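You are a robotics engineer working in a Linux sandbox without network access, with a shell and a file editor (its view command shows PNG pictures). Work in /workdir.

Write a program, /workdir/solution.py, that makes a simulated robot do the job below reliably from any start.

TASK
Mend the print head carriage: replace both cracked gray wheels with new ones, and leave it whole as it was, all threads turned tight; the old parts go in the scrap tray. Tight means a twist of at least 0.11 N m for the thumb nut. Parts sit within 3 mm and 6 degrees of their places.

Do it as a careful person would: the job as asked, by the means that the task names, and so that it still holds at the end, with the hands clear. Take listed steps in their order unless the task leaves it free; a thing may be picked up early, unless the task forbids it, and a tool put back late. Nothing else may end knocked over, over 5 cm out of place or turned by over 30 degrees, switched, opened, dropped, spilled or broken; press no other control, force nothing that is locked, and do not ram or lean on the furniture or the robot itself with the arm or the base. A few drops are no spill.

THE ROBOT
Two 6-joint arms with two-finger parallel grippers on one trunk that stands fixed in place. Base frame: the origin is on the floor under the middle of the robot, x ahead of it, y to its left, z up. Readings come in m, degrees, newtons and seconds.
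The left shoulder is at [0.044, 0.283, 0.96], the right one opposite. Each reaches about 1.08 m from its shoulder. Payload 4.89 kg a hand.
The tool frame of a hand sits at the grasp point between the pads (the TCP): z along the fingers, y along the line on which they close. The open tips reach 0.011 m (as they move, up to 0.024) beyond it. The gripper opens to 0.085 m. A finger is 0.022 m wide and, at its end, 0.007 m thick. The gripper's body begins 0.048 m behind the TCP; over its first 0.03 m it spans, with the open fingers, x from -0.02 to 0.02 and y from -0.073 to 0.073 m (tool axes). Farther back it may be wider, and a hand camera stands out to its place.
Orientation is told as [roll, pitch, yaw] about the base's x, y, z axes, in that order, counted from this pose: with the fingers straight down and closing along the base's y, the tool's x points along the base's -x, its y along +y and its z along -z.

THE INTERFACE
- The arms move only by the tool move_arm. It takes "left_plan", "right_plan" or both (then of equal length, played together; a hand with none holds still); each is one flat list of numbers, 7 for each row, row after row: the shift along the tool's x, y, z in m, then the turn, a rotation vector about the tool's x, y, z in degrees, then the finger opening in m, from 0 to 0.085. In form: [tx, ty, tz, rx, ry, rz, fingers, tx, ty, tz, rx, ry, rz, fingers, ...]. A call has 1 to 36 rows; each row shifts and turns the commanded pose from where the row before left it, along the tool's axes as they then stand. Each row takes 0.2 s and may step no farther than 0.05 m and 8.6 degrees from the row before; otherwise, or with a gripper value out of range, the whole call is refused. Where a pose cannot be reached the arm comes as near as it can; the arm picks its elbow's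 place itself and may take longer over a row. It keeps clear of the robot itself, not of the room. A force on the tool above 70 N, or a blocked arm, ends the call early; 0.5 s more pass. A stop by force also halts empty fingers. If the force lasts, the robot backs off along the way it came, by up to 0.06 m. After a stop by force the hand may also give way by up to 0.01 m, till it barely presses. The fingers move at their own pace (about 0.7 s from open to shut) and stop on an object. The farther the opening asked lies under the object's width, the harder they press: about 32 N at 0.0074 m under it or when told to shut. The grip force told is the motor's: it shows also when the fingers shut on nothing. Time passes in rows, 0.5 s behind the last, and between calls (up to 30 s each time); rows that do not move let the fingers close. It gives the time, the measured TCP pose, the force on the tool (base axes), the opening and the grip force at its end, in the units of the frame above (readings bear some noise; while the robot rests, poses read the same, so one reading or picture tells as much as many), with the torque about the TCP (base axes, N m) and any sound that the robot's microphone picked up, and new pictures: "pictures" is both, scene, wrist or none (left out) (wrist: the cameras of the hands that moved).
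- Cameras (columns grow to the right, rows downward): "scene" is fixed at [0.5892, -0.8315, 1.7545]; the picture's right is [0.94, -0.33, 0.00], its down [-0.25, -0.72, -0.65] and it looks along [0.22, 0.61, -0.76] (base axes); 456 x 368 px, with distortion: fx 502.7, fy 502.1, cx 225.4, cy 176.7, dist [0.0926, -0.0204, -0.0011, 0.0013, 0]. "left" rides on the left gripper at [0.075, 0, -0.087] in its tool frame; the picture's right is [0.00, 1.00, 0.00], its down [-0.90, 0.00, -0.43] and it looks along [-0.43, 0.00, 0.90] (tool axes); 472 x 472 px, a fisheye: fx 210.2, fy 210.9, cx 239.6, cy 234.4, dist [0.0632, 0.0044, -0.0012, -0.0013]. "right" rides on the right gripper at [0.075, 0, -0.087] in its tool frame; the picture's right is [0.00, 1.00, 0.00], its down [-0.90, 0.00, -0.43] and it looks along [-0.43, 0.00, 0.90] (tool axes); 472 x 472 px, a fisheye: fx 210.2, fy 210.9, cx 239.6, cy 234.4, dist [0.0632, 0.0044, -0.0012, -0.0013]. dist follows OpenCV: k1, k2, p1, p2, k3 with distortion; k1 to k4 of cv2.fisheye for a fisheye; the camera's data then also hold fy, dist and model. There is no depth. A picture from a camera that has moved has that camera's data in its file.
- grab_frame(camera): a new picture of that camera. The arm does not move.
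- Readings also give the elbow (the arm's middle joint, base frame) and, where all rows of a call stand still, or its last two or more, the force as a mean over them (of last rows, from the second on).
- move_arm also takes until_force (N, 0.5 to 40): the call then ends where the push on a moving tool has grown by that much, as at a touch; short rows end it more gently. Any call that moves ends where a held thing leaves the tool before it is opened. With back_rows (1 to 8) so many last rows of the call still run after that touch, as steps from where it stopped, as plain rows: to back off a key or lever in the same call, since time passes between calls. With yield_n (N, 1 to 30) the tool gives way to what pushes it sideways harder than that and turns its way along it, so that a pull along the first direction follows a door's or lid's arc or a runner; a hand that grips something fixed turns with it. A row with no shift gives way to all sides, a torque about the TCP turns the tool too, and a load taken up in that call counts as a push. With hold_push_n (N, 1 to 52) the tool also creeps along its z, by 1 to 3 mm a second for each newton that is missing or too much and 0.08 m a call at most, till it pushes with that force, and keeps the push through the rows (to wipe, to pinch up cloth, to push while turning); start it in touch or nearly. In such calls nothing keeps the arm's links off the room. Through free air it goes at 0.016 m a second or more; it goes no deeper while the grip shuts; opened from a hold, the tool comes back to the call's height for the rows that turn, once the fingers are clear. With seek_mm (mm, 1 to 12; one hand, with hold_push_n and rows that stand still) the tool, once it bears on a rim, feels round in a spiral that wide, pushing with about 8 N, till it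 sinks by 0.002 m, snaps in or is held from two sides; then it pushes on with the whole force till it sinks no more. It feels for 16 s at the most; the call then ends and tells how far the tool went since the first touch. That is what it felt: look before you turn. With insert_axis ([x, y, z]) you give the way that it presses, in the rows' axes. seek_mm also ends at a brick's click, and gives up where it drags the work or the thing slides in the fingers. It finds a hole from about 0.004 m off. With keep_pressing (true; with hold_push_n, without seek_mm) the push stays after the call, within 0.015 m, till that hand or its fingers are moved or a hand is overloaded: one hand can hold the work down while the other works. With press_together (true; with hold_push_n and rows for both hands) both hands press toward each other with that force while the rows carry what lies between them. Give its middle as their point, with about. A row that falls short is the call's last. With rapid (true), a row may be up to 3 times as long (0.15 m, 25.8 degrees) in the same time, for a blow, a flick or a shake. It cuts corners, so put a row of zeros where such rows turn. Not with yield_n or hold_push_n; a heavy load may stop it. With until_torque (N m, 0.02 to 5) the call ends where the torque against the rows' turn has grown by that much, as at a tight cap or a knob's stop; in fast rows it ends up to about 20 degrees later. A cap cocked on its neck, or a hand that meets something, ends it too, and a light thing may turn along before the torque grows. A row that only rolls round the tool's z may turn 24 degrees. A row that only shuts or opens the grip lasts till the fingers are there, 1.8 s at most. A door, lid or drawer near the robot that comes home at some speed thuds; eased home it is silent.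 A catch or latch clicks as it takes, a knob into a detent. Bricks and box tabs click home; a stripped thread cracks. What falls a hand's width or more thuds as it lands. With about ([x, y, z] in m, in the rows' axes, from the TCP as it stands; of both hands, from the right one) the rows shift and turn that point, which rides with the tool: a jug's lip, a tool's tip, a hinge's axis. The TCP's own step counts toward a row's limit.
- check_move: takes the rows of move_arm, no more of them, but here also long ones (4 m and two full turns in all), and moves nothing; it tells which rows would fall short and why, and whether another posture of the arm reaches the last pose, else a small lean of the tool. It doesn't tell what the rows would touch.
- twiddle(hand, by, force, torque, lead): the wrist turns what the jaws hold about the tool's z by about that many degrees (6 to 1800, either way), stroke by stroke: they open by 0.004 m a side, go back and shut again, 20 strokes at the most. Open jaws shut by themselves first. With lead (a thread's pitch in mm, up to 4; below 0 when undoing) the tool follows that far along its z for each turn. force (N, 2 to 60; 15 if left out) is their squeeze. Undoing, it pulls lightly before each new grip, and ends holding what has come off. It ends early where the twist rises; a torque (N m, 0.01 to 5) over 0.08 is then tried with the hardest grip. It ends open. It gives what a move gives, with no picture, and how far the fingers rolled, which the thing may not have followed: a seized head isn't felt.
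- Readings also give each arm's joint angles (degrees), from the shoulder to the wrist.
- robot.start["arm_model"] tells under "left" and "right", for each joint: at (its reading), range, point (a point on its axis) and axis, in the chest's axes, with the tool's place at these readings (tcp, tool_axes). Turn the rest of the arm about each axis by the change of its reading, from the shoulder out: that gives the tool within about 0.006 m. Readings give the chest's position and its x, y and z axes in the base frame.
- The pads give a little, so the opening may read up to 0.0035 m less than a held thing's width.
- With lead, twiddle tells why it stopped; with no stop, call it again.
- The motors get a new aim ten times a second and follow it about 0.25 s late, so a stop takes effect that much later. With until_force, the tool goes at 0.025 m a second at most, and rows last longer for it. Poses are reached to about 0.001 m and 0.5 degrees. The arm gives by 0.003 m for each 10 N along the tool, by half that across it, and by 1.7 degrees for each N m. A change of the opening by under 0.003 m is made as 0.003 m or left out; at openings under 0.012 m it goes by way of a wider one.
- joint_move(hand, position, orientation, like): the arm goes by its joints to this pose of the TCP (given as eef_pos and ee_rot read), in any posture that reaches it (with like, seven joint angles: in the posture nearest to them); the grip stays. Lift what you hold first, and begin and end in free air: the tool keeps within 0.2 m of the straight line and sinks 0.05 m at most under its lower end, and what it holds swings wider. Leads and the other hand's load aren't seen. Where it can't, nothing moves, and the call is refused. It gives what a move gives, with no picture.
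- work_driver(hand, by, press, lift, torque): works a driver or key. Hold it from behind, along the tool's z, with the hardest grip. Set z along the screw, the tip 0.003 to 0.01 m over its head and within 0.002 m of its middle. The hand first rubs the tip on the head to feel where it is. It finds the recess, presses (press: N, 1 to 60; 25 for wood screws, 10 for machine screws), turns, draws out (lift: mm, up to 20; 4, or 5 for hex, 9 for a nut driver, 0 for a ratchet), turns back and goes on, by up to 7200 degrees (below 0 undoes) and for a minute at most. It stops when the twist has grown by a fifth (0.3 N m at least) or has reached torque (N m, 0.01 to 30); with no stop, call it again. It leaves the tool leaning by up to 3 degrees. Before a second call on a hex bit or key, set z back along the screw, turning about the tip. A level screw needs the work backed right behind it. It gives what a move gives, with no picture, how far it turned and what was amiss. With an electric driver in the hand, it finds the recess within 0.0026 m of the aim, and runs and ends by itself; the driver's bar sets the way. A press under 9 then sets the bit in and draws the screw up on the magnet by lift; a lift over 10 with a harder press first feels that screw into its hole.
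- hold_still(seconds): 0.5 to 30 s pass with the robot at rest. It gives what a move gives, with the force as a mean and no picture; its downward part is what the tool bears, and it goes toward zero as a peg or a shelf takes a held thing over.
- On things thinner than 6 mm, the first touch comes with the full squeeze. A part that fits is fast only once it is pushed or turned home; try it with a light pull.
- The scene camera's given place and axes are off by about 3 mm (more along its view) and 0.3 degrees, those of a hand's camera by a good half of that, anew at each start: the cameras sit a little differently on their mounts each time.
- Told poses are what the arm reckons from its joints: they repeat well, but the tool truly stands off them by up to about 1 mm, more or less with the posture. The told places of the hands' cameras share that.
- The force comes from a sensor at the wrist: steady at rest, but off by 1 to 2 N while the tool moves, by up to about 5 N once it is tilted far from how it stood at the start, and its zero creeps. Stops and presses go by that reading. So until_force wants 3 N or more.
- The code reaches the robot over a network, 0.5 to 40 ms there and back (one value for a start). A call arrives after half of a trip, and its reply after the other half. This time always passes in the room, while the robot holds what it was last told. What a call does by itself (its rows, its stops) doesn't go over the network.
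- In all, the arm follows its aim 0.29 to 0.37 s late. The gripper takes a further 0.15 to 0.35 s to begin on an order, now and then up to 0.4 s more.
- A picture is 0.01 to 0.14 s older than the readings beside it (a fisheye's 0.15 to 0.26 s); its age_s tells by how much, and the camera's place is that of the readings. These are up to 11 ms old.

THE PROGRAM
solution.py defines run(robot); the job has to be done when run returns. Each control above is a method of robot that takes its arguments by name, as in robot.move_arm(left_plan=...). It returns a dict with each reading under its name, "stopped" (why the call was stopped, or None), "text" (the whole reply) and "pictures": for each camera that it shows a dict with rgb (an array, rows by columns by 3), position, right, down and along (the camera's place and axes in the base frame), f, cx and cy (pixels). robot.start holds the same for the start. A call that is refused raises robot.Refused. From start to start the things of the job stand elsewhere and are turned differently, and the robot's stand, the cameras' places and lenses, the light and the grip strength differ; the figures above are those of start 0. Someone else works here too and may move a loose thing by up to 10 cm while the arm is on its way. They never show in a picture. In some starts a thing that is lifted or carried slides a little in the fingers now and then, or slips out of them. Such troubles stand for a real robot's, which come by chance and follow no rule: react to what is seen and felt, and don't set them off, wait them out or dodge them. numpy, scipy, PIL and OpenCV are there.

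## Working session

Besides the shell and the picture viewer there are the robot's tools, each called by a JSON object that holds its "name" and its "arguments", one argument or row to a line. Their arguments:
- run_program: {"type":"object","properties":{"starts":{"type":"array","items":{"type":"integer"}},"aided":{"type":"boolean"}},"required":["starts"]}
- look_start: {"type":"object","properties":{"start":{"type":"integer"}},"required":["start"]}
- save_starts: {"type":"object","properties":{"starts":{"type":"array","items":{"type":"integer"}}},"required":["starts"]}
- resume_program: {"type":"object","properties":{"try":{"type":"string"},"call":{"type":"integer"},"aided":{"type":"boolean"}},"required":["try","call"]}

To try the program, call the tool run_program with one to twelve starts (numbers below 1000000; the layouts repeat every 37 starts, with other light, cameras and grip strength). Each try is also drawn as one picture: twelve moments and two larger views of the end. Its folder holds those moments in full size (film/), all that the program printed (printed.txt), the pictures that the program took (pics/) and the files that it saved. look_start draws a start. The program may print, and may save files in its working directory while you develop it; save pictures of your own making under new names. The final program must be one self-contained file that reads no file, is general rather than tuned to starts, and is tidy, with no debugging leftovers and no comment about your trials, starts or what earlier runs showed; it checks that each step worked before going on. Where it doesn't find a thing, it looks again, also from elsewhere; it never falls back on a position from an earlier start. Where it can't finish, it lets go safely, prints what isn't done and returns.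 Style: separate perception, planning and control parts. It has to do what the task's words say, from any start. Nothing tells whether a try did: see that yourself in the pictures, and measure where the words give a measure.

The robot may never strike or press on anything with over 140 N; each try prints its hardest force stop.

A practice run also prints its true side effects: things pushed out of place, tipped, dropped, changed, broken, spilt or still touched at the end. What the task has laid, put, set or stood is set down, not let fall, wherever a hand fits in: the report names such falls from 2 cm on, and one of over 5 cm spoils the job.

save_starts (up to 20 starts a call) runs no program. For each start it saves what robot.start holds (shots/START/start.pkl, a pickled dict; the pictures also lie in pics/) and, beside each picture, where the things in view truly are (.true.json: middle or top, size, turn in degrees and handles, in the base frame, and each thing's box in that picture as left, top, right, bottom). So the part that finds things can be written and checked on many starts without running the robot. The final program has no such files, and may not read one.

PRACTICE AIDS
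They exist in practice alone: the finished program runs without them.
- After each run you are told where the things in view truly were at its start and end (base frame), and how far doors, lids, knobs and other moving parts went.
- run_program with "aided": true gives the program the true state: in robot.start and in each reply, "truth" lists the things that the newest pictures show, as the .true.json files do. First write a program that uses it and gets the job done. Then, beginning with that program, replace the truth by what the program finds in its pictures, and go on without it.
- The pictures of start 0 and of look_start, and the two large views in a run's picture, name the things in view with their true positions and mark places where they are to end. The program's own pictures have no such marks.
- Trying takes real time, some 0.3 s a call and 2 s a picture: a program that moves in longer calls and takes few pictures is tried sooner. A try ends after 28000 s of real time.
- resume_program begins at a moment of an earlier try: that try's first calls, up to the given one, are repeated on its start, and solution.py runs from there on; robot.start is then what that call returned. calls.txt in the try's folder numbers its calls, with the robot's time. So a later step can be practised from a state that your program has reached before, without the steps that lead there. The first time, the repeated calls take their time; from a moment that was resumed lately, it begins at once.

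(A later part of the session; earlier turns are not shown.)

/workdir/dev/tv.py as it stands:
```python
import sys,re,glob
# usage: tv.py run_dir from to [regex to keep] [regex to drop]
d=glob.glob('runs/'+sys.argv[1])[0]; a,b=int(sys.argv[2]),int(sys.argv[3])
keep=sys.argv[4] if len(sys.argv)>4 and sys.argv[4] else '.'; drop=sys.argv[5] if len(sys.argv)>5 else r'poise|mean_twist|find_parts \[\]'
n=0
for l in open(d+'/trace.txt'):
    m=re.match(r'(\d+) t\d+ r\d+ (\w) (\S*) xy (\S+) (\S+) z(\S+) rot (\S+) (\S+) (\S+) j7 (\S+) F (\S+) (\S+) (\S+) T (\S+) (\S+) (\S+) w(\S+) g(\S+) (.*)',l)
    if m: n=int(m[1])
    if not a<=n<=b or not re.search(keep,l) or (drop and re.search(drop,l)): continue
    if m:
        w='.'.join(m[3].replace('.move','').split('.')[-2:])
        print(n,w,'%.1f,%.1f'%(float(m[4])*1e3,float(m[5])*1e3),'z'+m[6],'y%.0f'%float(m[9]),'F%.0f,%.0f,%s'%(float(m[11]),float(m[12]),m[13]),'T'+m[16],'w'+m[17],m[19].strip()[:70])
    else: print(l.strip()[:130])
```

```bash
cd /workdir && python dev/tv.py 021_start64 700 804 . 'poise|find_parts \[\]|weight|rise' | cut -c1-110
```

```text
700 screw_on.spin 841.1,19.8 z63.6 y150 F0,0,0.2 T0.02 w9.9 
701 screw_on.spin 841.6,19.9 z59.7 y173 F-0,1,4.4 T0.04 w9.9 
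702 screw_on.spin 841.5,19.4 z63.4 y150 F0,-0,0.2 T0.01 w9.9 
703 screw_on.spin 841.8,20.0 z59.2 y173 F0,-0,4.1 T0.04 w9.9 
704 screw_on.spin 841.3,19.5 z61.8 y149 F0,-0,0.5 T0.01 w9.9 
705 screw_on.spin 841.3,19.7 z58.5 y173 F0,0,4.3 T0.04 w9.9 
706 screw_on.spin 841.3,19.9 z62.2 y150 F0,-0,0.2 T0.01 w9.9 
707 screw_on.spin 841.6,19.9 z58.0 y173 F1,0,3.9 T0.03 w9.9 
708 screw_on.spin 841.2,19.9 z60.9 y149 F-0,0,0.4 T0.01 w9.9 
709 screw_on.spin 840.8,19.0 z57.5 y174 F-1,-1,4.4 T0.04 w9.6 
710 screw_on.spin 841.1,20.0 z60.4 y150 F0,0,0.3 T0.00 w9.9 
711 screw_on.spin 841.2,20.0 z56.9 y173 F0,-0,4.3 T0.01 w9.9 
712 screw_on.spin 841.2,19.8 z60.8 y150 F0,-0,0.3 T0.01 w9.9 
713 screw_on.spin 841.6,19.5 z56.2 y174 F-0,1,4.1 T0.03 w9.9 
714 screw_on.spin 841.3,19.4 z64.1 y174 F0,-0,0.3 T0.01 w9.9 
715 let_go.jaws 841.3,19.4 z64.3 y174 F-0,-0,-0.1 T0.00 w18.0 
717 sight.travel 871.6,61.2 z76.4 y14 F-0,-0,0.2 T0.01 w9.9 
# fit_base [(0.8486,0.0403,-8.0) 0.7224] moved [ 6.2 -1.5] -6.1
722 touch_nut.touch 878.5,55.4 z56.1 y153 F0,0,0.9 T0.02 w9.9 stopped in row 7 (left hand): TOUCH
723 wrench.mean_twist 878.5,55.4 z56.1 y153 F-0,-0,0.7 T0.02 w9.9 
724 wrench.mean_twist 878.5,55.4 z56.1 y153 F-0,0,0.5 T0.02 w9.9 
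725 wrench.mean_twist 878.5,55.4 z56.1 y153 F-0,0,0.5 T0.02 w9.9 
726 wrench.mean_twist 878.5,55.4 z56.1 y153 F-0,0,0.5 T0.01 w9.9 
727 g.wrench 878.9,54.5 z55.9 y152 F-7,3,30.0 T-0.02 w10.9 
728 g.wrench 879.6,52.8 z56.0 y129 F-2,-3,39.5 T0.31 w10.5 
729 wrench.mean_twist 879.7,52.9 z56.0 y129 F-2,-3,39.5 T0.25 w9.9 
730 wrench.mean_twist 879.7,52.9 z56.0 y129 F-2,-2,39.3 T0.22 w9.9 
731 g.wrench 879.0,54.0 z56.1 y129 F1,-2,5.3 T0.04 w9.9 
# wrench True
732 let_go.jaws 878.9,54.0 z56.1 y129 F-0,-0,0.3 T0.02 w18.0 
735 sight.travel 823.7,64.5 z75.6 y154 F0,-0,0.2 T0.02 w9.9 
# fit_base [(0.8486,0.0415,-8.4) 0.7180] moved [-0.   1.2] -0.4
746 touch_nut.touch 823.6,63.7 z56.3 y152 F0,-0,1.5 T0.02 w9.9 stopped in row 7 (left hand): TOUCH
747 wrench.mean_twist 823.6,63.7 z56.3 y152 F0,-0,1.2 T0.02 w9.9 
748 wrench.mean_twist 823.6,63.8 z56.3 y152 F-0,-0,1.1 T0.04 w9.9 
749 wrench.mean_twist 823.6,63.7 z56.3 y152 F-0,-0,1.1 T0.03 w9.9 
750 wrench.mean_twist 823.6,63.8 z56.3 y152 F-0,-0,1.1 T0.02 w9.9 
751 g.wrench 824.1,63.6 z56.0 y152 F-7,3,30.8 T0.02 w9.9 
752 g.wrench 825.2,60.9 z55.8 y128 F-3,-4,38.5 T0.02 w14.9 
753 g.wrench 824.6,59.3 z56.0 y104 F-5,-8,40.1 T0.07 w9.6 
754 g.wrench 824.6,60.1 z56.3 y98 F1,1,2.5 T-0.02 w7.1 stopped in row 3 (left hand): the held thing left the t
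755 g.wrench 824.0,57.1 z56.0 y75 F-8,-2,33.6 T0.22 w11.5 
756 wrench.mean_twist 824.3,57.1 z55.9 y75 F-8,0,37.2 T0.17 w12.1 
757 wrench.mean_twist 824.5,57.2 z55.9 y75 F-7,-0,38.3 T0.08 w12.1 
758 g.wrench 824.9,57.6 z56.2 y75 F1,-0,3.3 T0.00 w9.3 stopped in row 2 (left hand): the held thing left the t
759 g.wrench 825.2,55.8 z55.8 y51 F-7,-2,33.5 T0.25 w9.9 
760 wrench.mean_twist 825.4,55.8 z55.8 y51 F-7,-2,36.8 T0.18 w9.9 
761 wrench.mean_twist 825.8,55.9 z55.7 y51 F-7,-2,39.0 T0.16 w9.9 
762 g.wrench 824.9,55.4 z55.6 y27 F-10,-2,39.4 T0.20 w9.9 
763 g.wrench 827.4,57.5 z55.3 y3 F-5,3,38.2 T0.09 w4.7 
764 g.wrench 828.8,60.8 z50.3 y-21 F-0,9,30.3 T0.02 w17.7 
765 g.wrench 828.9,59.5 z46.3 y-35 F-1,0,1.3 T0.01 w21.1 stopped in row 3 (left hand): the held thing left the
766 g.wrench 832.1,59.4 z42.1 y-58 F1,1,23.1 T0.07 w25.1 
767 g.wrench 831.6,59.4 z23.0 y-82 F-1,1,9.7 T0.07 w34.7 
768 g.wrench 833.6,60.2 z16.2 y-106 F-5,6,27.5 T0.27 w40.9 
769 wrench.mean_twist 833.3,59.4 z14.8 y-106 F-8,6,32.9 T0.03 w46.5 
770 wrench.mean_twist 832.6,58.8 z11.2 y-106 F-8,3,31.1 T-0.01 w57.7 
771 g.wrench 838.1,59.9 z5.6 y-129 F2,7,32.4 T0.43 w72.5 
772 wrench.mean_twist 838.4,59.4 z5.2 y-130 F2,7,35.4 T0.38 w71.9 
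773 wrench.mean_twist 838.7,59.1 z5.1 y-130 F-0,7,38.4 T0.35 w71.9 
774 g.wrench 832.9,58.8 z9.9 y-130 F4,-2,11.5 T0.11 w63.9 
# wrench True
775 let_go.jaws 834.1,58.6 z16.5 y-130 F-1,0,6.4 T-0.02 w76.3 
778 sight.travel 845.6,21.0 z76.7 y-98 F-0,0,0.0 T0.01 w9.9 
# fit_base [(0.8486,0.0415,-8.4) 0.0000] moved [0. 0.] 0.0
780 look_at.travel 831.6,-15.9 z100.0 y-111 F-0,0,0.1 T0.01 w49.9 
# find_carriage [(0.8586,-0.0006,-41.0) 0.7672]
782 look_at.travel 819.7,-45.6 z99.8 y-113 F0,-0,0.7 T0.02 w49.9 
# find_carriage [(0.8584,-0.0005,-41.1) 0.7842]
784 sight.travel 843.2,-14.9 z75.7 y-131 F0,-0,0.3 T0.00 w9.6 
# fit_base [(0.8582,-0.0013,-41.0) 0.6858] moved [-0.2 -1.1] 0.1
789 touch_nut.touch 843.9,-17.9 z56.3 y147 F0,0,1.3 T0.02 w9.6 stopped in row 7 (left hand): TOUCH
790 wrench.mean_twist 843.9,-17.9 z56.3 y147 F0,0,1.1 T0.01 w9.6 
791 wrench.mean_twist 843.9,-17.9 z56.3 y147 F0,0,1.0 T0.01 w9.6 
792 wrench.mean_twist 843.9,-17.9 z56.3 y147 F0,0,0.9 T0.01 w9.6 
793 wrench.mean_twist 843.9,-17.9 z56.3 y147 F0,0,0.9 T0.03 w9.6 
794 g.wrench 844.2,-18.1 z56.1 y148 F-6,3,30.4 T0.04 w9.6 
795 g.wrench 844.4,-18.0 z56.0 y123 F-7,4,39.6 T0.05 w10.5 
796 g.wrench 844.5,-18.0 z56.0 y99 F-7,3,39.0 T0.05 w10.5 
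797 g.wrench 844.7,-18.0 z55.9 y75 F-6,4,41.4 T0.08 w10.5 
798 g.wrench 844.9,-18.0 z55.9 y52 F-4,3,38.5 T0.24 w10.9 
799 wrench.mean_twist 844.9,-18.1 z55.9 y52 F-3,3,40.3 T0.21 w10.5 
800 wrench.mean_twist 845.0,-18.2 z55.9 y52 F-3,3,40.0 T0.21 w10.5 
801 g.wrench 844.4,-18.1 z56.1 y52 F2,0,3.5 T0.01 w9.9 
# wrench True
802 let_go.jaws 844.3,-18.1 z56.1 y52 F-0,-0,0.2 T0.01 w17.7 
804 sight.travel 850.9,32.2 z75.9 y123 F0,0,0.2 T0.01 w18.0 
# fit_base [(0.8596,-0.0020,-41.0) 0.7180] moved [ 1.4 -0.7] -0.0
```

```bash
cd /workdir; ls; wc -l src/*; cat src/f_job.py
```

```text
build.sh
dev
mk.sh
pics
runs
shots
solution.py
src
start0
  208 src/a_head.py
  188 src/b_see.py
  291 src/c_find.py
  212 src/d_plan.py
  218 src/e_arm.py
  613 src/f_job.py
 1730 total


class Job:
    """The steps of the repair. Each raises Missed unless it has seen or felt that it worked."""

    def __init__(self, robot):
        self.arms = [Arm(robot, "left"), Arm(robot, "right")]
        self.arm, self.main, self.helper = self.arms[0], None, None
        self.nuts = [Part(NUT, station) for station in AT_STUDS]
        self.plate = Part(PLATE, AT_BLOCK)
        self.spacers, self.old_wheels, self.new_wheels = (
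            [Part(kind, station) for station in AT_STUDS[:2]] for kind in (SPACER, OLD_WHEEL, NEW_WHEEL))
        self.parts = self.nuts + [self.plate] + self.spacers + self.old_wheels + self.new_wheels
        self.carriage = self.home = self.tray = self.ground = None
        self.bias = np.zeros(2)  # from the carriage's base to where light and shadow show it
        self.offset = np.zeros(2)  # from where a stud is seen to where the hand feels it
        self.contact = None  # the hand's last touch on a stud: station, place, directions felt
        self.bad_spots = []
        self.scrapped = 0
        self.attempt = 0

    def steps(self):
        yield "find the carriage, the tray and the new wheels", self.survey, ()
        yield "measure the carriage", self.measure, ()
        yield "bring the carriage within reach", self.bring_within_reach, ()
        yield "feel the height of the nuts", self.gauge, ()
        for part in self.nuts + [self.plate] + self.spacers:
            yield f"take off a {part.kind.name}", self.remove, (part,)
        for part in self.old_wheels:
            yield "put a cracked wheel in the scrap tray", self.scrap, (part,)
        for part in self.new_wheels + self.spacers + [self.plate]:
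            yield f"put on a {part.kind.name}", self.fit, (part,)
        for part in self.nuts:
            yield "screw on a thumb nut", self.screw_on, (part,)
        for part in self.nuts:
            yield "tighten a thumb nut", self.tighten, (part,)
        yield "set the carriage back in its place", self.put_back, ()

    def carry_out(self, step, arguments):
        for self.attempt in range(6):
            try:
                self.clear_hand()
                step(*arguments)
                return True
            except Missed as reason:
                print(f"Trying again: {reason}")
        return False

    def clear_hand(self):
        """After a miss: lay down what is held, let go of anything else and rise."""
        arm = self.arm
        if arm.load and arm.height < CARRY - 0.003 and outside_of(self.carriage, BASE_SIZE, arm.xy) == 0:
            self.draw_off()
        if arm.load:
            self.lay_aside(arm.load.part)
        if arm.height < CARRY - 0.003:
            arm.let_go()
            arm.rise()

    def withdraw(self):
        try:
            self.clear_hand()
        except Missed:
            if self.arm.load:
                self.arm.touch(self.arm.load.hold)
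            self.arm.let_go()
        self.arm.rest()

    def use(self, arm):
        if arm is not self.arm:
            self.arm.rest()
            self.arm = arm

    # ---- Finding things --------------------------------------------------------------

    def survey(self):
        views, side = [], (-1) ** self.attempt
        for arm, places in zip(self.arms[::-1], ([-0.25, -0.05], [0.55, 0.37, 0.17])):
            self.use(arm)
            views += [arm.look_at(np.array([0.78, y]), 0.2, side * arm.reach.sign) for y in places]
        self.carriage, self.tray = (
            max((find(view, view.place, 0.3) for view in views), key=lambda found: found[1])[0]
            for find in (find_carriage, find_tray))
        if self.carriage is None or self.tray is None:
            raise Missed("the carriage or the tray is not to be seen")
        self.ground = Ground(*table_top(views), self.carriage, self.tray)
        wheels = [pose for pose in find_new_wheels(views) if self.is_loose(pose)]
        if len(wheels) < 2:
            raise Missed("the new wheels are not to be seen")
        for part, pose in zip(self.new_wheels, wheels):
            part.pose = pose
        studs = self.carriage.point(STUDS)
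        self.main, self.helper = sorted(self.arms, key=lambda arm: arm.reach.radius(studs).max())

    def is_loose(self, pose):
        """Whether a part seen there lies on the table itself."""
        return (self.ground.bears(pose.xy) and outside_of(self.carriage, BASE_SIZE, pose.xy) > 0.003
                and outside_of(self.tray, TRAY_INSIDE, pose.xy) > 0.005)

    def taken(self, but=None):
        return [(part.pose.xy, part.kind.radius) for part in self.parts if part.pose and part is not but]

    def scene(self, but):
        return Scene(self.ground, self.carriage, self.tray, [part for part in self.parts if part is not but])

    def arm_for(self, xy):
        if self.main.reach.lean(xy) <= 24:
            return self.main
        return min(self.arms, key=lambda arm: arm.reach.radius(xy))

    def track(self, name, find, near):
        """Look for a thing where it is expected, then from higher up and along the table."""
        side = (1 if self.arm.yaw > self.arm.reach.heading(self.arm.xy) else -1) * (-1) ** self.attempt
        for _ in range(3):
            pose = find(self.arm.look_at(near, 0.1, side), near)
            if pose and distance(pose.xy, near) < 0.03:
                return pose
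            for aside in (0.0, -0.15, 0.15, -0.3, 0.3):
                if pose is None:
                    side = -side
                    place = np.array([near[0], np.clip(near[1] + aside, -0.45, 0.75)])
                    pose = find(self.arm.look_at(place, 0.18, side), place)
            if pose is None:
                break
            near = pose.xy
        raise Missed(f"the {name} is not to be seen")

    def locate(self, part, arm=None):
        """Find a part that stands on the table, near where it was."""
        def find(view, near):
            poses = [pose for pose in find_parts(view, part.kind, near, 0.2)
                     if self.is_loose(pose) and distance(pose.xy, part.pose.xy) < 0.13
                     and all(distance(pose.xy, xy) > radius + 0.004 for xy, radius in self.taken(part))]
            return min(poses, key=lambda pose: distance(pose.xy, near), default=None)

        self.use(arm or self.arm_for(part.pose.xy))
        part.pose = self.track(part.kind.name, find, part.pose.xy)
        return Lie.standing(part.kind, part.pose)

    def inspect(self, part, near):
        """Look at a place from all sides. How the part lies there or thereabouts, or None."""
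        for _ in range(3):
            self.use(self.arm_for(near))
            views = self.arm.look_round(near)
            pose, share = max((fit_base(view, self.seen_base()) for view in views), key=lambda fit: fit[1])
            if share > 0.45:
                self.carriage, self.contact = Pose(pose.xy - self.bias, pose.yaw), None
            lie = find_fallen(views, part.kind, self.scene(part), near)
            if lie is None or distance(lie.centre, near) < 0.03:
                return lie
            near = lie.centre[:2]
        return None

    def search(self, part):
        """Find a fallen part. None if it is back on its stud."""
        stud = self.carriage.point(part.station.spot)
        lie = self.inspect(part, part.pose.xy)
        if lie is None and distance(part.pose.xy, stud) < 0.02 and self.attempt % 2:
            return None  # there it would not stand out from the stack
        for y in sorted((-0.35, -0.1, 0.15, 0.4, 0.65), key=lambda y: abs(y - part.pose.xy[1])):
            if lie is None:
                place = np.array([0.82, y])
                self.use(self.arm_for(place))
                views = [self.arm.look_at(place, 0.18, side) for side in (1, -1)]
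                points = spot_fallen(views, part.kind, self.scene(part), place, 0.3)
                lie = next(filter(None, (self.inspect(part, point[:2]) for point in points)), None)
        if lie is None:
            raise Missed(f"the {part.kind.name} is not to be seen")
        part.pose = lie.pose
        return None if distance(lie.centre, stud) < 0.004 and lie.bottom < STUD_TOP - 0.003 else lie

    def locate_tray(self):
        self.tray = self.track("tray", lambda view, near: find_tray(view, near, 0.2)[0], self.tray.xy)

    def locate_carriage(self):
        last = self.carriage
        self.carriage = self.track(
            "carriage", lambda view, near: find_carriage(view, near, 0.2, last.yaw)[0], last.xy)
        self.contact = None

    def measure(self):
        """Walk the camera round the carriage: that fixes both its pose and the camera's mount."""
        self.use(self.main)
        self.locate_carriage()
        arm, views = self.arm, []
        for turn, height in ((0, 0.13), (135, CARRY), (45, CARRY), (-45, CARRY), (-135, CARRY)):
            place = arm.reach.clamp(self.carriage.xy, height)
            arm.travel(place, arm.reach.heading(place) + turn + 10 * self.attempt - 10, height)
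            views.append(arm.look())
        pose, mount, bias, share = calibrate(views, self.carriage)
        if share < 0.55:
            raise Missed("the views of the carriage do not agree")
        self.carriage, self.home, arm.mount, self.bias = pose, pose, mount, bias

    def gauge(self):
        """A tight nut's top is at a known height, which sets the arm's own reckoning right."""
        top = self.touch_nut(self.nuts[2], 0)
        if abs(top - NUT_TIGHT) > 0.003:
            raise Missed("the thumb nut is not felt where it is seen")
        self.arm.level += top - NUT_TIGHT

    def seen_base(self):
        return Pose(self.carriage.xy + self.bias, self.carriage.yaw)

    def glance(self):
        """The carriage's pose as seen from here, and the share of its outline that agrees."""
        pose, share = fit_base(self.arm.look(), self.seen_base())
        return Pose(pose.xy - self.bias, pose.yaw), share

    def stands_unmoved(self):
        pose, share = self.glance()
        return share > 0.25 and distance(pose.xy, self.carriage.xy) < 0.004

    def sight(self, station):
        """Hover over a station and measure the carriage afresh. Where the hand is to go for it."""
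        arm = self.arm
        for _ in range(3):
            place = arm.reach.clamp(self.carriage.point(station.spot))
            arm.travel(place, arm.reach.yaw_like(place, self.carriage.yaw + station.camera + 180))
            pose, share = self.glance()
            if share > 0.45:
                self.carriage = pose
                self.learn_offset()
                xy = pose.point(station.spot) + self.offset
                if arm.reach.radius(xy) > arm.reach.limit() + 0.01:
                    raise Missed("the carriage stands too far out")
                return xy
            opening = arm.opening
            self.locate_carriage()
            arm.opening = opening
        raise Missed("the carriage cannot be measured")

    def learn_offset(self):
        """The light carriage gives way to the hand, so it now shows where the hand really was."""
        if self.contact:
            (station, xy, directions), self.contact = self.contact, None
            for direction in map(toward, directions):
                miss = (xy - self.carriage.point(station.spot) - self.offset) @ direction
                if abs(miss) < 0.003:
                    self.offset = self.offset + 0.4 * miss * direction

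    def grip_yaw(self, station):
        return self.arm.reach.yaw_like(self.carriage.point(station.spot),
                                       self.carriage.yaw + station.closing - 90, 180)

    # ---- Loose parts -----------------------------------------------------------------

    def leaning_yaw(self, xy, lean):
        """The camera goes on the side away from the card, or on top of a leaning hand."""
        reach = self.arm.reach
        side = 1 if self.arm.yaw > reach.heading(self.arm.xy) else -1
        return reach.heading(xy) + (165 * side if lean else 0)

    def carry(self, part, hold=None):
        """Note that the part is in the fingers."""
        turn = (part.pose or self.carriage).yaw - self.arm.yaw
        self.arm.load = Load(part, self.scene(part), part.kind.hold if hold is None else hold, turn)

    def seize(self, part, hold=None):
        """Shut the fingers on a part, whichever way it lies between them."""
        self.arm.jaws(0.0)
        if self.arm.width < 0.008:
            raise Missed(f"the fingers missed the {part.kind.name}")
        self.carry(part, hold)

    def lower_onto(self, part, yaw, lean=0.0):
        """Bring open fingers down round a part on the table."""
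        ahead = -min(0.007, 0.0004 * lean) * toward(yaw)
        self.arm.ready(0.044)
        self.arm.travel(part.pose.xy + ahead, yaw, lean=lean)
        self.arm.descend(part.kind.hold + corner_drop(lean))

    def lift(self, part, lean):
        """Take a part off the table, only to carry it."""
        if lean == math.inf:
            raise Missed(f"the {part.kind.name} lies out of reach")
        self.lower_onto(part, self.leaning_yaw(part.pose.xy, lean), lean)
        self.seize(part)
        self.arm.rise()

    def pluck(self, part, lie):
        """Take a part from among other things, only to carry it."""
        arm, scene = self.arm, self.scene(part)
        grip = scene.grip_for(lie)
        if grip is None:
            raise Missed(f"the fingers cannot get at the {part.kind.name}")
        arm.ready(grip.opening)
        arm.travel(grip.xy, arm.reach.yaw_like(grip.xy, grip.yaw, 180))
        arm.poise(grip.xy, CARRY - 0.006, arm.yaw)
        if arm.touch(grip.height, beyond=0.0) and arm.height > lie.centre[2] - TABLE + 0.003:
            raise Missed(f"something is in the way of the {part.kind.name}")
        self.seize(part, arm.height - lie.bottom)
        arm.move(arm.xy + scene.way_out(lie, grip), arm.height + 0.002, pace=0.003)
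        self.draw_off()

    def relay(self, part, lie, spot):
        """Move a part to a better spot. One that is on its side gets its top face toward the robot."""
        arm = self.arm
        lean = max(arm.reach.lean(part.pose.xy), arm.reach.lean(spot))
        if lean:
            self.lift(part, lean)
            self.set_down(part, spot)
        else:
            self.pluck(part, lie)
            turn = arm.reach.heading(spot) + 180 - bearing(lie.axes[:, 2]) if lie.on_side else 0
            self.set_down(part, spot, yaw=arm.reach.yaw_like(spot, arm.yaw + turn, lie.period))

    def tip_over(self, part, lie):
        """Take a part with the hand leaning one way and set it down with the hand leaning the other
        way. The side that faced the robot ends on top."""
        arm, lean = self.arm, 35
        yaw, height = arm.reach.heading(part.pose.xy), corner_drop(lean) + 0.001
        below = height - (lie.centre[2] - TABLE)
        past = (0.0025 + below * math.cos(math.radians(lean))) / math.sin(math.radians(lean))
        arm.ready(part.kind.width + 0.014)
        arm.travel(part.pose.xy + max(0.0, past) * toward(yaw), yaw, lean=-lean)
        arm.descend(height)
        self.seize(part)
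        self.set_down(part, part.pose.xy, lean=45)

    def make_ready(self, part):
        """See to it that a loose part stands upright, with room round it, near the main arm."""
        part.fallen |= self.attempt > 1
        for _ in range(8):
            lie = self.search(part) if part.fallen else self.locate(part)
            if lie is None:
                part.pose, part.fallen, part.top = None, False, NUT_FREE
                return
            arm, xy, upright = self.arm, part.pose.xy, lie.tilt < 30
            if upright and not self.main.reach.lean(xy) and self.scene(part).is_roomy(lie):
                part.fallen = False
                return
            if part.kind is PLATE and not upright:
                raise Missed("the front plate has tipped over")
            spot = self.spot_for(part, arm is self.helper, not upright)
            askew = wrap(bearing(-lie.axes[:, 2]) - arm.reach.heading(xy), lie.period) if lie.on_side else 0
            if not upright and arm is self.main and distance(xy, spot) < 0.02 and abs(askew) < 25:
                self.tip_over(part, lie)
            else:
                self.relay(part, lie, spot)
        raise Missed(f"the {part.kind.name} does not come to stand upright")

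    def pick_up(self, part):
        """Take a part off the table with two grips at right angles, which centre it in the hand."""
        self.use(self.main)
        arm, kind, xy = self.arm, part.kind, part.pose.xy
        middle = arm.reach.heading(xy)
        if kind is PLATE:
            last = arm.reach.yaw_like(xy, part.pose.yaw + self.grip_yaw(AT_BLOCK) - self.carriage.yaw)
        else:
            last = middle + 45
        turn = math.copysign(90, last - middle)
        self.lower_onto(part, last - turn)
        opening = arm.opening
        if not arm.grip(0.024 if kind is PLATE else kind.width):
            raise Missed(f"the fingers missed the {kind.name}")
        arm.jaws(opening)
        arm.play(arm.rolls(-turn) + arm.still())
        if not arm.grip(kind.width):
            raise Missed(f"the fingers missed the {kind.name}")
        self.carry(part)
        arm.rise()

    def spot_for(self, part, hand_over=False, to_tip=False):
        """A free place for a part. The best one that both arms get to is kept for handing over."""
        def best(*needs):
            return self.ground.free_spot(part, self.main.reach, self.carriage, self.tray, taken, *needs)

        taken = self.taken(part) + [(xy, 0.0) for xy in self.bad_spots]
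        spot = best(self.helper.reach)
        if not hand_over:
            taken += [] if spot is None or to_tip else [(spot, 0.012)]
            spot = best(None, to_tip)
        if spot is None:
            raise Missed(f"there is no room for the {part.kind.name}")
        return spot

    def set_down(self, part, xy, floor=0.0, yaw=None, lean=0.0):
        """Let go of the held part once it is felt to stand on the floor expected there."""
        arm, load = self.arm, self.arm.load
        lean = max(lean, arm.lean, arm.reach.lean(xy))
        if lean == math.inf:
            raise Missed(f"the place for the {part.kind.name} is out of reach")
        arm.travel(xy, self.leaning_yaw(xy, lean) if yaw is None else yaw, lean=lean)
        self.bad_spots.append(xy)
        height = floor + load.hold + corner_drop(lean)
        arm.descend(height + 0.012)
        felt = arm.touch(height, 0.004 + load.hold)
        if felt is None or felt > height + 0.009:
            raise Missed(f"the {part.kind.name} does not stand there")
        self.bad_spots.pop()
        part.pose = Pose(arm.xy, arm.yaw + load.turn)
        arm.let_go()
        arm.rise()

    def lay_aside(self, part, hand_over=False):
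        self.set_down(part, self.spot_for(part, hand_over or self.arm is self.helper))

    # ---- Parts on the studs ----------------------------------------------------------

    def grip_on_stud(self, part):
        arm, kind = self.arm, part.kind
        arm.ready(kind.width + 0.008)
        xy = self.sight(part.station)
        arm.poise(xy, 0.066, self.grip_yaw(part.station))
        arm.descend(part.seat + kind.hold)
        if not arm.grip(kind.width):
            part.lose(xy)
            raise Missed(f"the {kind.name} is not on its stud")
        self.contact = part.station, arm.xy, [arm.yaw + 90]

    def draw_off(self):
        """Lift the held part clear of the studs. If the carriage comes too, set it down again."""
        arm, part = self.arm, self.arm.load.part
        height, unloaded = arm.height, arm.weight()
        arm.move(arm.xy, CARRY, pace=0.004, still=0)
        if arm.weight() - unloaded > 1.2 and not self.stands_unmoved():
            arm.move(arm.xy, height, pace=0.003)
            part.pose = None
            arm.let_go()
            raise Missed(f"the {part.kind.name} takes the carriage with it")

    def take(self, part):
        """Get a part into the main hand, wherever it is."""
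        if part.pose:
            self.make_ready(part)
        if part.pose:
            self.pick_up(part)
            return
        self.use(self.main)
        if part.kind is NUT:
            self.unscrew(part)
        self.grip_on_stud(part)
        self.carry(part)
        self.draw_off()

    def remove(self, part):
        if part.pose:
            self.make_ready(part)
        if part.pose is None:
            self.take(part)
            self.lay_aside(part)

    def scrap(self, part):
        def is_in_tray():
            self.locate_tray()
            return count_scrapped(self.arm.look(), self.tray) > self.scrapped

        self.use(self.main)
        if part.fallen and self.attempt < 3 or not is_in_tray():
            self.bring_to_tray(part)
            if not is_in_tray():
                part.fallen = True
                raise Missed("the cracked wheel is not in the tray")
        self.scrapped += 1

    def bring_to_tray(self, part):
        self.take(part)
        far_side = self.tray.xy + [0.015, 0]
        if self.main.reach.lean(far_side) > max(18, self.helper.reach.lean(far_side)):
            self.lay_aside(part, hand_over=True)
            self.locate(part, self.helper)
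            self.lift(part, self.helper.reach.lean(part.pose.xy))
        self.locate_tray()
        outward = toward(self.arm.reach.heading(self.tray.xy))
        self.set_down(part, self.tray.xy + (0.016, -0.012)[self.scrapped] * outward, TRAY_FLOOR)

    def fit(self, part):
        self.take(part)
        arm, kind = self.arm, part.kind
        xy = self.sight(part.station)
        seated = kind.seat + kind.hold
        arm.poise(xy, STUD_TOP + 0.005 + kind.hold, self.grip_yaw(part.station))
        felt = arm.touch(seated)
        if felt is not None and felt > seated + 0.004:
            arm.seek()
            felt = arm.touch(seated)
        if felt is None and self.stands_unmoved():  # the part has slid up in the fingers
            felt = seated
        if felt is None or felt > seated + 0.004 or distance(arm.xy, xy) > 0.004:
            raise Missed(f"the {kind.name} does not go down on its stud")
        self.contact = part.station, arm.xy, [0, 90]
        part.pose, part.top = None, NUT_FREE
        arm.let_go()
        arm.rise()

    # ---- The nuts --------------------------------------------------------------------

    def touch_nut(self, nut, sense):
        """Set the finger tips on a nut's top, either side of the stud, with the wrist wound up for
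        a stroke clockwise (sense 1) or back (-1). The height of that top."""
        arm = self.arm
        arm.ready(0.010)
        xy = self.sight(nut.station)
        arm.poise(xy, NUT_FREE + 0.004, arm.reach.heading(xy) + STROKE / 2 * sense)
        top = arm.touch(NUT_TIGHT)
        if top is None:
            nut.lose(xy)
            raise Missed("the thumb nut is not on its stud")
        return top

    def spin(self, nut, sense):
        """Run a slack nut along its thread with a light push, till it is down or rises no more."""
        arm, push = self.arm, 0.002 + 0.0005 * min(self.attempt, 2)
        tops = [self.touch_nut(nut, sense)]
        arm.move(arm.xy, tops[0] + 0.003)
        while True:
            down = arm.height - tops[-1] + push + (0.0004 if sense > 0 else -0.0002)
            arm.play([arm.row(down)] + arm.rolls(STROKE * sense) + arm.still())
            nut.top = arm.height
            tops.append(nut.top)
            if sense > 0:
                done = nut.top < NUT_TIGHT + 0.0003
            else:
                done = tops[-2] > NUT_FREE - 0.0005 and nut.top - tops[-2] < 0.0003
            if done or len(tops) > 4 and sense * (tops[-5] - nut.top) < 0.001:
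                break
            arm.play([arm.row(-push - 0.003), arm.row()] + arm.rolls(-STROKE * sense) + arm.still())
        arm.play([arm.row(-push - 0.008)])

    def wrench(self, nut, sense):
        """One stroke on a nut with a hard push, which also holds the carriage on the table. The
        finger tips slip before the thread can strip. True once the nut is felt tight, or loose."""
        arm, push = self.arm, min(52, 40 + 4 * self.attempt)
        self.touch_nut(nut, sense)
        zero, done = arm.mean_twist(4), False
        arm.play(arm.still(8), hold_push_n=push)

        def as_wanted(reading):
            return reading - zero > TIGHT if sense > 0 else zero - reading < 0.07

        for k in range(STROKE // 24):
            arm.play(arm.rolls(24 * sense, 12) + arm.still(1), hold_push_n=push)
            if (sense > 0 or k > 0) and as_wanted(arm.twist) and as_wanted(arm.mean_twist(2, hold_push_n=push)):
                done = True
                break
        nut.top = arm.height
        arm.play([arm.row(-0.0002 * push - 0.003)] * 2)
        return done

    def unscrew(self, nut):
        if self.attempt % 3 == 2:  # a nut that has only just caught its thread does not turn back
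            self.spin(nut, 1)
        if nut.top < NUT_TIGHT + 0.001 and not self.wrench(nut, -1):
            raise Missed("the thumb nut does not come loose")
        self.spin(nut, -1)
        if nut.top < NUT_FREE - 0.001:
            raise Missed("the thumb nut does not come up")

    def screw_on(self, nut):
        if nut.pose or self.attempt == 3:
            self.fit(nut)
        self.spin(nut, 1)
        if nut.top > NUT_TIGHT + 0.001:
            raise Missed("the thumb nut does not run down")

    def tighten(self, nut):
        if not any(self.wrench(nut, 1) for _ in range(3)):
            raise Missed("the thumb nut does not get tight")
        if nut.top > NUT_TIGHT + 0.001:
            raise Missed("the thumb nut is stuck above the plate")

    # ---- The carriage as a whole -----------------------------------------------------

    def slide(self, goal):
        """Slide the whole carriage over the table by one of its tight nuts."""
        arm = self.arm
        nut = min(self.nuts, key=lambda n: max(arm.reach.radius(pose.point(n.station.spot))
                                               for pose in (self.carriage, goal)))
        self.grip_on_stud(nut)
        turn = float(np.clip(wrap(goal.yaw - self.carriage.yaw), -60, 60))
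        yaw, target = self.carriage.yaw + turn, goal.point(nut.station.spot)
        pace = min(0.004, (distance(arm.xy, target + self.offset) + 1e-4) / (abs(turn) / 3 + 1))
        arm.move(target + self.offset, arm.height + 0.0003, arm.yaw + turn, pace=pace)
        arm.let_go()
        self.carriage, self.contact = Pose(target - turned(yaw) @ nut.station.spot, yaw), None
        self.sight(nut.station)
        if wrap(yaw - self.carriage.yaw) > 3:  # the nut has turned instead of the carriage
            self.tighten(nut)

    def bring_within_reach(self):
        for _ in range(3):
            goal = self.ground.working_pose(self.arm.reach, self.carriage, self.tray, self.taken())
            if goal is None:
                break
            if goal is self.carriage:
                return
            self.slide(goal)
        raise Missed("the carriage does not come within reach")

    def put_back(self):
        self.sight(min(AT_STUDS, key=lambda at: self.arm.reach.radius(self.carriage.point(at.spot))))
        for _ in range(3):
            if (distance(self.carriage.xy, self.home.xy) < 0.0025
                    and abs(wrap(self.carriage.yaw - self.home.yaw)) < 3):
                return
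            self.slide(self.home)
        raise Missed("the carriage is not in its place")


def run(robot):
    job = Job(robot)
    steps = list(job.steps())
    try:
        while steps and job.carry_out(*steps[0][1:]):
            steps.pop(0)
    except robot.Refused as refusal:
        print(f"The robot refused a move: {refusal}")
    try:
        job.withdraw()
    except (Missed, robot.Refused) as reason:
        print(f"The hand is not clear: {reason}")
    print("Not done: " + "; ".join(step[0] for step in steps) if steps else "The carriage is mended.")
```

```bash
cd /workdir; cat src/a_head.py src/e_arm.py
```

```text
"""Mend the print head carriage: swap its two cracked wheels for new ones."""
import itertools
import math
import random
from dataclasses import dataclass

import cv2
import numpy as np
from scipy import ndimage, optimize
from scipy.sparse import csgraph
from scipy.spatial import KDTree
from scipy.spatial.transform import Rotation

# ======================================================================================
# The parts. Lengths in m, angles in degrees, heights above the table.
# ======================================================================================

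TABLE = 0.74
UP = np.array([0.0, 0.0, 1.0])

BASE_SIZE = np.array([0.100, 0.086])
BASE_TOP = 0.0095
STUDS = np.array([[0.028, 0.0203], [-0.028, 0.0203], [0.0, -0.0203]])  # in the carriage's frame
STUD_TOP = 0.058
BLOCK = np.array([0.0, 0.010])  # the grip block on the front plate, in the carriage's frame
NUT_TIGHT, NUT_FREE = 0.056, 0.0606  # a nut's top when it is down, and when it is off its thread
TIGHT = 0.19  # N m as felt: the 0.11 asked, plus the thread's drag under the push, plus a margin
TRAY_INSIDE = np.array([0.100, 0.075])
TRAY_FLOOR = 0.004


def turned(yaw):
    """The 2 x 2 matrix of a turn by yaw."""
    c, s = math.cos(math.radians(yaw)), math.sin(math.radians(yaw))
    return np.array([[c, -s], [s, c]])


def toward(angle):
    return turned(angle)[:, 0]


def wrap(angle, period=360.0):
    return (angle + period / 2) % period - period / 2


def bearing(vector):
    return math.degrees(math.atan2(vector[1], vector[0]))


def distance(a, b):
    return float(np.hypot(a[0] - b[0], a[1] - b[1]))


def at_height(xy, height):
    """Points in the base frame, this high above the table."""
    xy = np.asarray(xy, float)
    return np.concatenate([xy, np.full(xy.shape[:-1] + (1,), TABLE + height)], -1)


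@dataclass
class Pose:
    """Where a thing stands on the table."""
    xy: np.ndarray
    yaw: float = 0.0

    def point(self, local):
        return self.xy + np.asarray(local) @ turned(self.yaw).T

    def points(self, local):
        return np.column_stack([self.point(local[:, :2]), TABLE + local[:, 2]])

    def local(self, xy):
        return (xy - self.xy) @ turned(self.yaw)


def cylinder(radius, bottom, top, centre=(0.0, 0.0)):
    """A convex solid is the hull of its points."""
    ring = np.array([centre + radius * toward(a) for a in np.arange(0, 360, 7.5)])
    return np.vstack([np.insert(ring, 2, z, axis=1) for z in (bottom, top)])


def box(centre, size, bottom, top):
    return np.array([[centre[0] + a * size[0], centre[1] + b * size[1], z]
                     for a in (-0.5, 0.5) for b in (-0.5, 0.5) for z in (bottom, top)])


def fill_hull(image, places, value):
    """Paint the convex hull of these (row, column) places."""
    cv2.fillConvexPoly(image, cv2.convexHull(np.round(16 * places[:, ::-1]).astype(np.int32)), value, shift=4)


def slab(length, width, corner, profile):
    """A slab with round corners and a profile of (inset, height) pairs."""
    points = []
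    for inset, z in profile:
        for k, (sx, sy) in enumerate([(1, 1), (-1, 1), (-1, -1), (1, -1)]):
            for a in np.linspace(0, np.pi / 2, 7) + k * np.pi / 2:
                points.append([sx * (length / 2 - corner) + (corner - inset) * math.cos(a),
                               sy * (width / 2 - corner) + (corner - inset) * math.sin(a), z])
    return np.array(points)


@dataclass(frozen=True, eq=False)
class Kind:
    name: str
    width: float  # across the grip
    radius: float  # of the room it takes up on the table
    hold: float  # how far above its underside the finger tips take it
    middle: float  # how far above its underside the middle of its grip lies
    seat: float  # where its underside comes to rest on a stud
    solids: list  # its convex pieces, the one to be gripped first


NUT = Kind("thumb nut", 0.025, 0.013, 0.0025, 0.0075, 0.049,
           [cylinder(0.01255, 0.003, 0.012), cylinder(0.0075, 0, 0.003)])
PLATE = Kind("front plate", 0.014, 0.039, 0.007, 0.011, 0.041,
             [box((0, 0), (0.014, 0.024), 0.003, 0.019),
              np.vstack([cylinder(0.0085, 0, 0.003, stud - BLOCK)[::3] for stud in STUDS])])
SPACER = Kind("spacer", 0.012, 0.006, 0.002, 0.0055, 0.030, [cylinder(0.006, 0, 0.011)])
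OLD_WHEEL, NEW_WHEEL = (
    Kind(name, 0.024, 0.012, 0.002, 0.0055, 0.019,
         [np.vstack([cylinder(0.012, 0.0025, 0.0085), cylinder(0.009, 0, 0.011)])])
    for name in ("cracked wheel", "new wheel"))


BASE_SOLID = slab(*BASE_SIZE, 0.0102, [(0.002, 0), (0, 0.002), (0, 0.0085), (0.001, BASE_TOP)])
NUT_SOLIDS = [cylinder(0.01255, 0.047, NUT_TIGHT, stud) for stud in STUDS]
LUGS = [box((x, -0.031), (0.012, 0.014), BASE_TOP, 0.018) for x in (-0.042, 0.042)]
POSTS = ([cylinder(0.0025, 0.019, STUD_TOP, stud) for stud in STUDS]
         + [cylinder(0.006, BASE_TOP, 0.019, stud) for stud in STUDS]
         + [kind.solids[0] + [*STUDS[2], kind.seat] for kind in (NEW_WHEEL, SPACER)])
TRAY_SOLIDS = ([box((0, 0), TRAY_INSIDE, 0, TRAY_FLOOR)]
               + [box((x, 0), (0.005, 0.085), 0, 0.022) for x in (-0.0525, 0.0525)]
               + [box((0, y), (0.110, 0.005), 0, 0.022) for y in (-0.04, 0.04)])


@dataclass(frozen=True, eq=False)
class Station:
    """A place on the carriage at which the hand works, in the carriage's frame."""
    spot: np.ndarray
    closing: float  # the fingers clear the grip block when they close within 30 degrees of this
    camera: float  # from this side the hand's camera sees the most of the base


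AT_STUDS = [Station(STUDS[0], 106, 196), Station(STUDS[1], 74, -16), Station(STUDS[2], 0, 90)]
AT_BLOCK = Station(BLOCK, 0, 270)


@dataclass(eq=False)
class Part:
    kind: Kind
    station: Station
    pose: Pose = None  # where it was last known to lie; None while it is on the carriage
    top: float = NUT_TIGHT  # of a nut on its stud, as last felt
    fallen: bool = False  # it may be anywhere, and any way up

    @property
    def seat(self):
        """Where its underside is while it is on the carriage."""
        return self.top - 0.012 if self.kind is NUT else self.kind.seat

    def lose(self, xy):
        self.pose, self.fallen = Pose(xy), True


@dataclass
class Lie:
    """How a part lies: the middle of its grip in the base frame, and its axes."""
    kind: Kind
    centre: np.ndarray
    axes: np.ndarray

    @classmethod
    def tilted(cls, kind, centre, tilt, yaw):
        return cls(kind, centre, Rotation.from_euler("yz", [tilt, yaw], degrees=True).as_matrix())

    @classmethod
    def standing(cls, kind, pose, floor=0.0):
        return cls.tilted(kind, at_height(pose.xy, floor + kind.middle), 0, pose.yaw)

    @property
    def pose(self):
        return Pose(self.centre[:2], bearing(self.axes[:, 0]))

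    @property
    def solids(self):
        return [self.centre + (solid - self.kind.middle * UP) @ self.axes.T for solid in self.kind.solids]

    @property
    def bottom(self):
        return min(solid[:, 2].min() for solid in self.solids) - TABLE

    @property
    def tilt(self):
        """0 upright, 90 on its side, 180 upside down."""
        return abs(wrap(math.degrees(math.acos(np.clip(self.axes[2, 2], -1, 1))), self.period))

    @property
    def on_side(self):
        return 30 < self.tilt < 150

    @property
    def period(self):
        """Wheels and spacers are alike on both faces."""
        return 360 if self.kind in (NUT, PLATE) else 180

    def moved(self, shift, turn=(0.0, 0.0, 0.0)):
        return Lie(self.kind, self.centre + shift, Rotation.from_rotvec(turn).as_matrix() @ self.axes)


# ======================================================================================
# Control
# ======================================================================================

class Missed(Exception):
    """A step did not work out this time."""


def orientation(yaw, pitch=0.0, roll=0.0):
    return Rotation.from_euler("xyz", [roll, pitch, yaw], degrees=True).as_matrix() * [-1, 1, -1]


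@dataclass
class Load:
    """A part in the hand."""
    part: Part
    scene: Scene  # all else
    hold: float  # how far above its underside the finger tips are
    turn: float  # its yaw less that of the hand


class Arm:
    """One arm, told in terms of its finger tips: their place, their height, the hand's yaw."""

    def __init__(self, robot, side):
        self.robot, self.side, self.reach = robot, side, Reach(side)
        self.reading = robot.start
        self.opening = 0.085
        self.lean = 0.0
        self.load = None
        self.mount = np.zeros(6)  # how the camera really sits on the hand
        self.level = 0.0  # how much too high the arm reckons its finger tips

    def read(self, name):
        return np.array(self.reading[f"{self.side}_{name}"], float)

    @property
    def tips(self):
        roll, pitch, yaw = self.read("ee_rot")
        return self.read("eef_pos") + TIP * orientation(yaw, pitch, roll)[:, 2]

    @property
    def xy(self):
        return self.tips[:2]

    @property
    def height(self):
        return self.tips[2] - TABLE - self.level

    @property
    def yaw(self):
        """Counted on through full turns, as the wrist does."""
        joints = self.read("joint angles")
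        rough = self.reach.sign * (joints[6] - joints[0])
        return rough + wrap(self.read("ee_rot")[2] - rough)

    @property
    def width(self):
        return float(self.read("grip_width"))

    @property
    def twist(self):
        """The torque against a clockwise turn."""
        return float(self.read("wrist_torque")[2])

    def row(self, down=0.0, roll=0.0):
        return [0.0, 0.0, down, 0.0, 0.0, roll, self.opening]

    def rolls(self, angle, pace=24.0):
        """Rows that turn the hand clockwise about its fingers."""
        n = math.ceil(abs(angle) / pace)
        return [self.row(roll=angle / n) for _ in range(n)]

    def still(self, n=2):
        return [self.row()] * n

    def play(self, rows, **guard):
        """Run the rows. True if the guard ended them."""
        for k in range(0, len(rows), 36):
            plan = {f"{self.side}_plan": [float(v) for row in rows[k:k + 36] for v in row]}
            self.reading = self.robot.move_arm(**plan, pictures="none", **guard)
            if self.load and self.width < self.opening + 0.005:
                part, self.load = self.load.part, None
                part.lose(self.xy)
                raise Missed(f"the {part.kind.name} slipped out of the fingers")
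            stopped = self.reading["stopped"]
            if stopped and not guard and (self.load or "held thing" not in stopped):
                raise Missed(stopped)
            if stopped:
                return True
        return False

    def move(self, xy, height, yaw=None, lean=None, pace=0.04, still=1, **guard):
        """Go there in a straight line. A lean is outward when the camera is on the far side."""
        (roll0, pitch0, _), yaw0 = self.read("ee_rot"), self.yaw
        yaw = yaw0 if yaw is None else yaw
        self.lean = self.lean if lean is None else lean
        tcp = at_height(xy, height + self.level) - TIP * orientation(yaw, self.lean)[:, 2]
        shift = tcp - self.read("eef_pos")
        n = max(1, math.ceil(max(np.linalg.norm(shift) / pace, abs(self.lean - pitch0) / 4)))
        if self.lean and abs(pitch0) > 2:
            n = max(n, math.ceil(abs(yaw - yaw0) / 6))
        spare = yaw - yaw0 - float(np.clip(yaw - yaw0, -6 * n, 6 * n))
        before, after = (spare, 0.0) if self.lean else (0.0, spare)
        rows = self.rolls(-before)
        axes = orientation(yaw0, pitch0, roll0) @ Rotation.from_euler("z", -before, degrees=True).as_matrix()
        for t in np.arange(1, n + 1) / n:
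            following = orientation(yaw0 + before + (yaw - yaw0 - spare) * t,
                                    pitch0 + (self.lean - pitch0) * t, roll0 * (1 - t))
            turn = Rotation.from_matrix(axes.T @ following).as_rotvec(degrees=True)
            rows.append([*(axes.T @ shift / n), *turn, self.opening])
            axes = following
        return self.play(rows + self.rolls(-after) + self.still(still), **guard)

    def rise(self, height=CARRY):
        if self.height < height - 0.003:
            self.move(self.xy, height, pace=0.008 if self.load else 0.02, still=0)

    def ready(self, opening):
        """Rise, and only then let the fingers go to this opening."""
        self.rise()
        self.opening = opening

    def travel(self, xy, yaw, height=CARRY, lean=0.0):
        """Go there clear of the things on the table, and come to rest."""
        self.rise()
        if self.load:
            for corner in self.load.scene.route(self.reach, self.xy, xy, self.load.part.kind.radius):
                self.move(corner, CARRY, None if lean or self.lean else yaw, pace=0.025, still=0)
        self.move(xy, height, yaw, lean, pace=0.025 if self.load else 0.04, still=2)
        if distance(self.xy, xy) > 0.006:
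            raise Missed(f"the {self.side} hand fell short of its aim")

    def poise(self, xy, height, yaw):
        """Stand exactly there. The arm ignores tiny steps, so corrections ride on steps down."""
        for _ in range(3):
            for above in (0.006, 0.003, 0.0):
                self.move(xy, height + above, yaw, pace=0.01)
            if distance(self.xy, xy) < 0.0003:
                return

    def descend(self, height):
        """Go straight down through what should be free air."""
        for _ in range(2):
            self.move(self.xy, height, pace=0.005, still=0, until_force=4)
            if self.height < height + 0.002:
                return
        raise Missed("something is in the way of the hand")

    def touch(self, height, beyond=0.004):
        """Feel down to a little under this height. The height of the touch, or None."""
        for _ in range(2):
            if not self.move(self.xy, height - beyond, pace=0.002, still=0, until_force=3.5):
                return None
            if self.height < height + 0.002:
                break
        return self.height

    def seek(self):
        """Feel for the stud with the held part, then take the push off."""
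        if not self.play(self.still(), hold_push_n=8, seek_mm=2):
            self.play([self.row(down=-0.004)])
        self.move(self.xy, self.height + 0.0025)

    def jaws(self, opening):
        self.opening = max(0.0, opening)
        self.play(self.still(1))

    def grip(self, width):
        """Shut the fingers on something of this width. False if they find nothing like it."""
        self.jaws(width - 0.010)
        return abs(self.width - width) < 0.003

    def let_go(self, clearance=0.008):
        self.load = None
        self.jaws(min(0.085, self.width + clearance))

    def weight(self):
        """The downward force on the hand at rest."""
        self.play(self.still(4))
        return -float(self.read("mean force")[2])

    def mean_twist(self, count, **guard):
        readings = []
        for _ in range(count):
            self.play(self.still(1), **guard)
            readings.append(self.twist)
        return float(np.mean(readings))

    def look(self):
        picture = self.robot.grab_frame(camera=self.side)["pictures"][self.side]
        return View(picture, self.mount, 0.0 if self.load else self.width)

    def look_at(self, xy, height, side=1):
        """A view with the camera nearly over this place and the fingers to one side of it."""
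        if not self.load:
            self.ready(0.05)
        place = self.reach.clamp(xy + 0.06 * toward(self.reach.heading(xy) + 90 * side), height)
        self.travel(place, self.reach.heading(place) + 90 * side, height)
        return self.look()

    def look_round(self, xy):
        """Four views of a place, from all sides."""
        self.ready(0.085)
        place, views = self.reach.clamp(xy), []
        side = 1 if self.yaw > self.reach.heading(self.xy) else -1
        for turn in (135, 45, -45, -135):
            self.travel(place, self.reach.heading(place) + side * turn)
            views.append(self.look())
        return views

    def rest(self):
        """Out of the way, beside the table."""
        place = np.array([0.5, 0.55 * self.reach.sign])
        self.rise(0.12)
        self.travel(place, self.reach.heading(place), 0.24)
```

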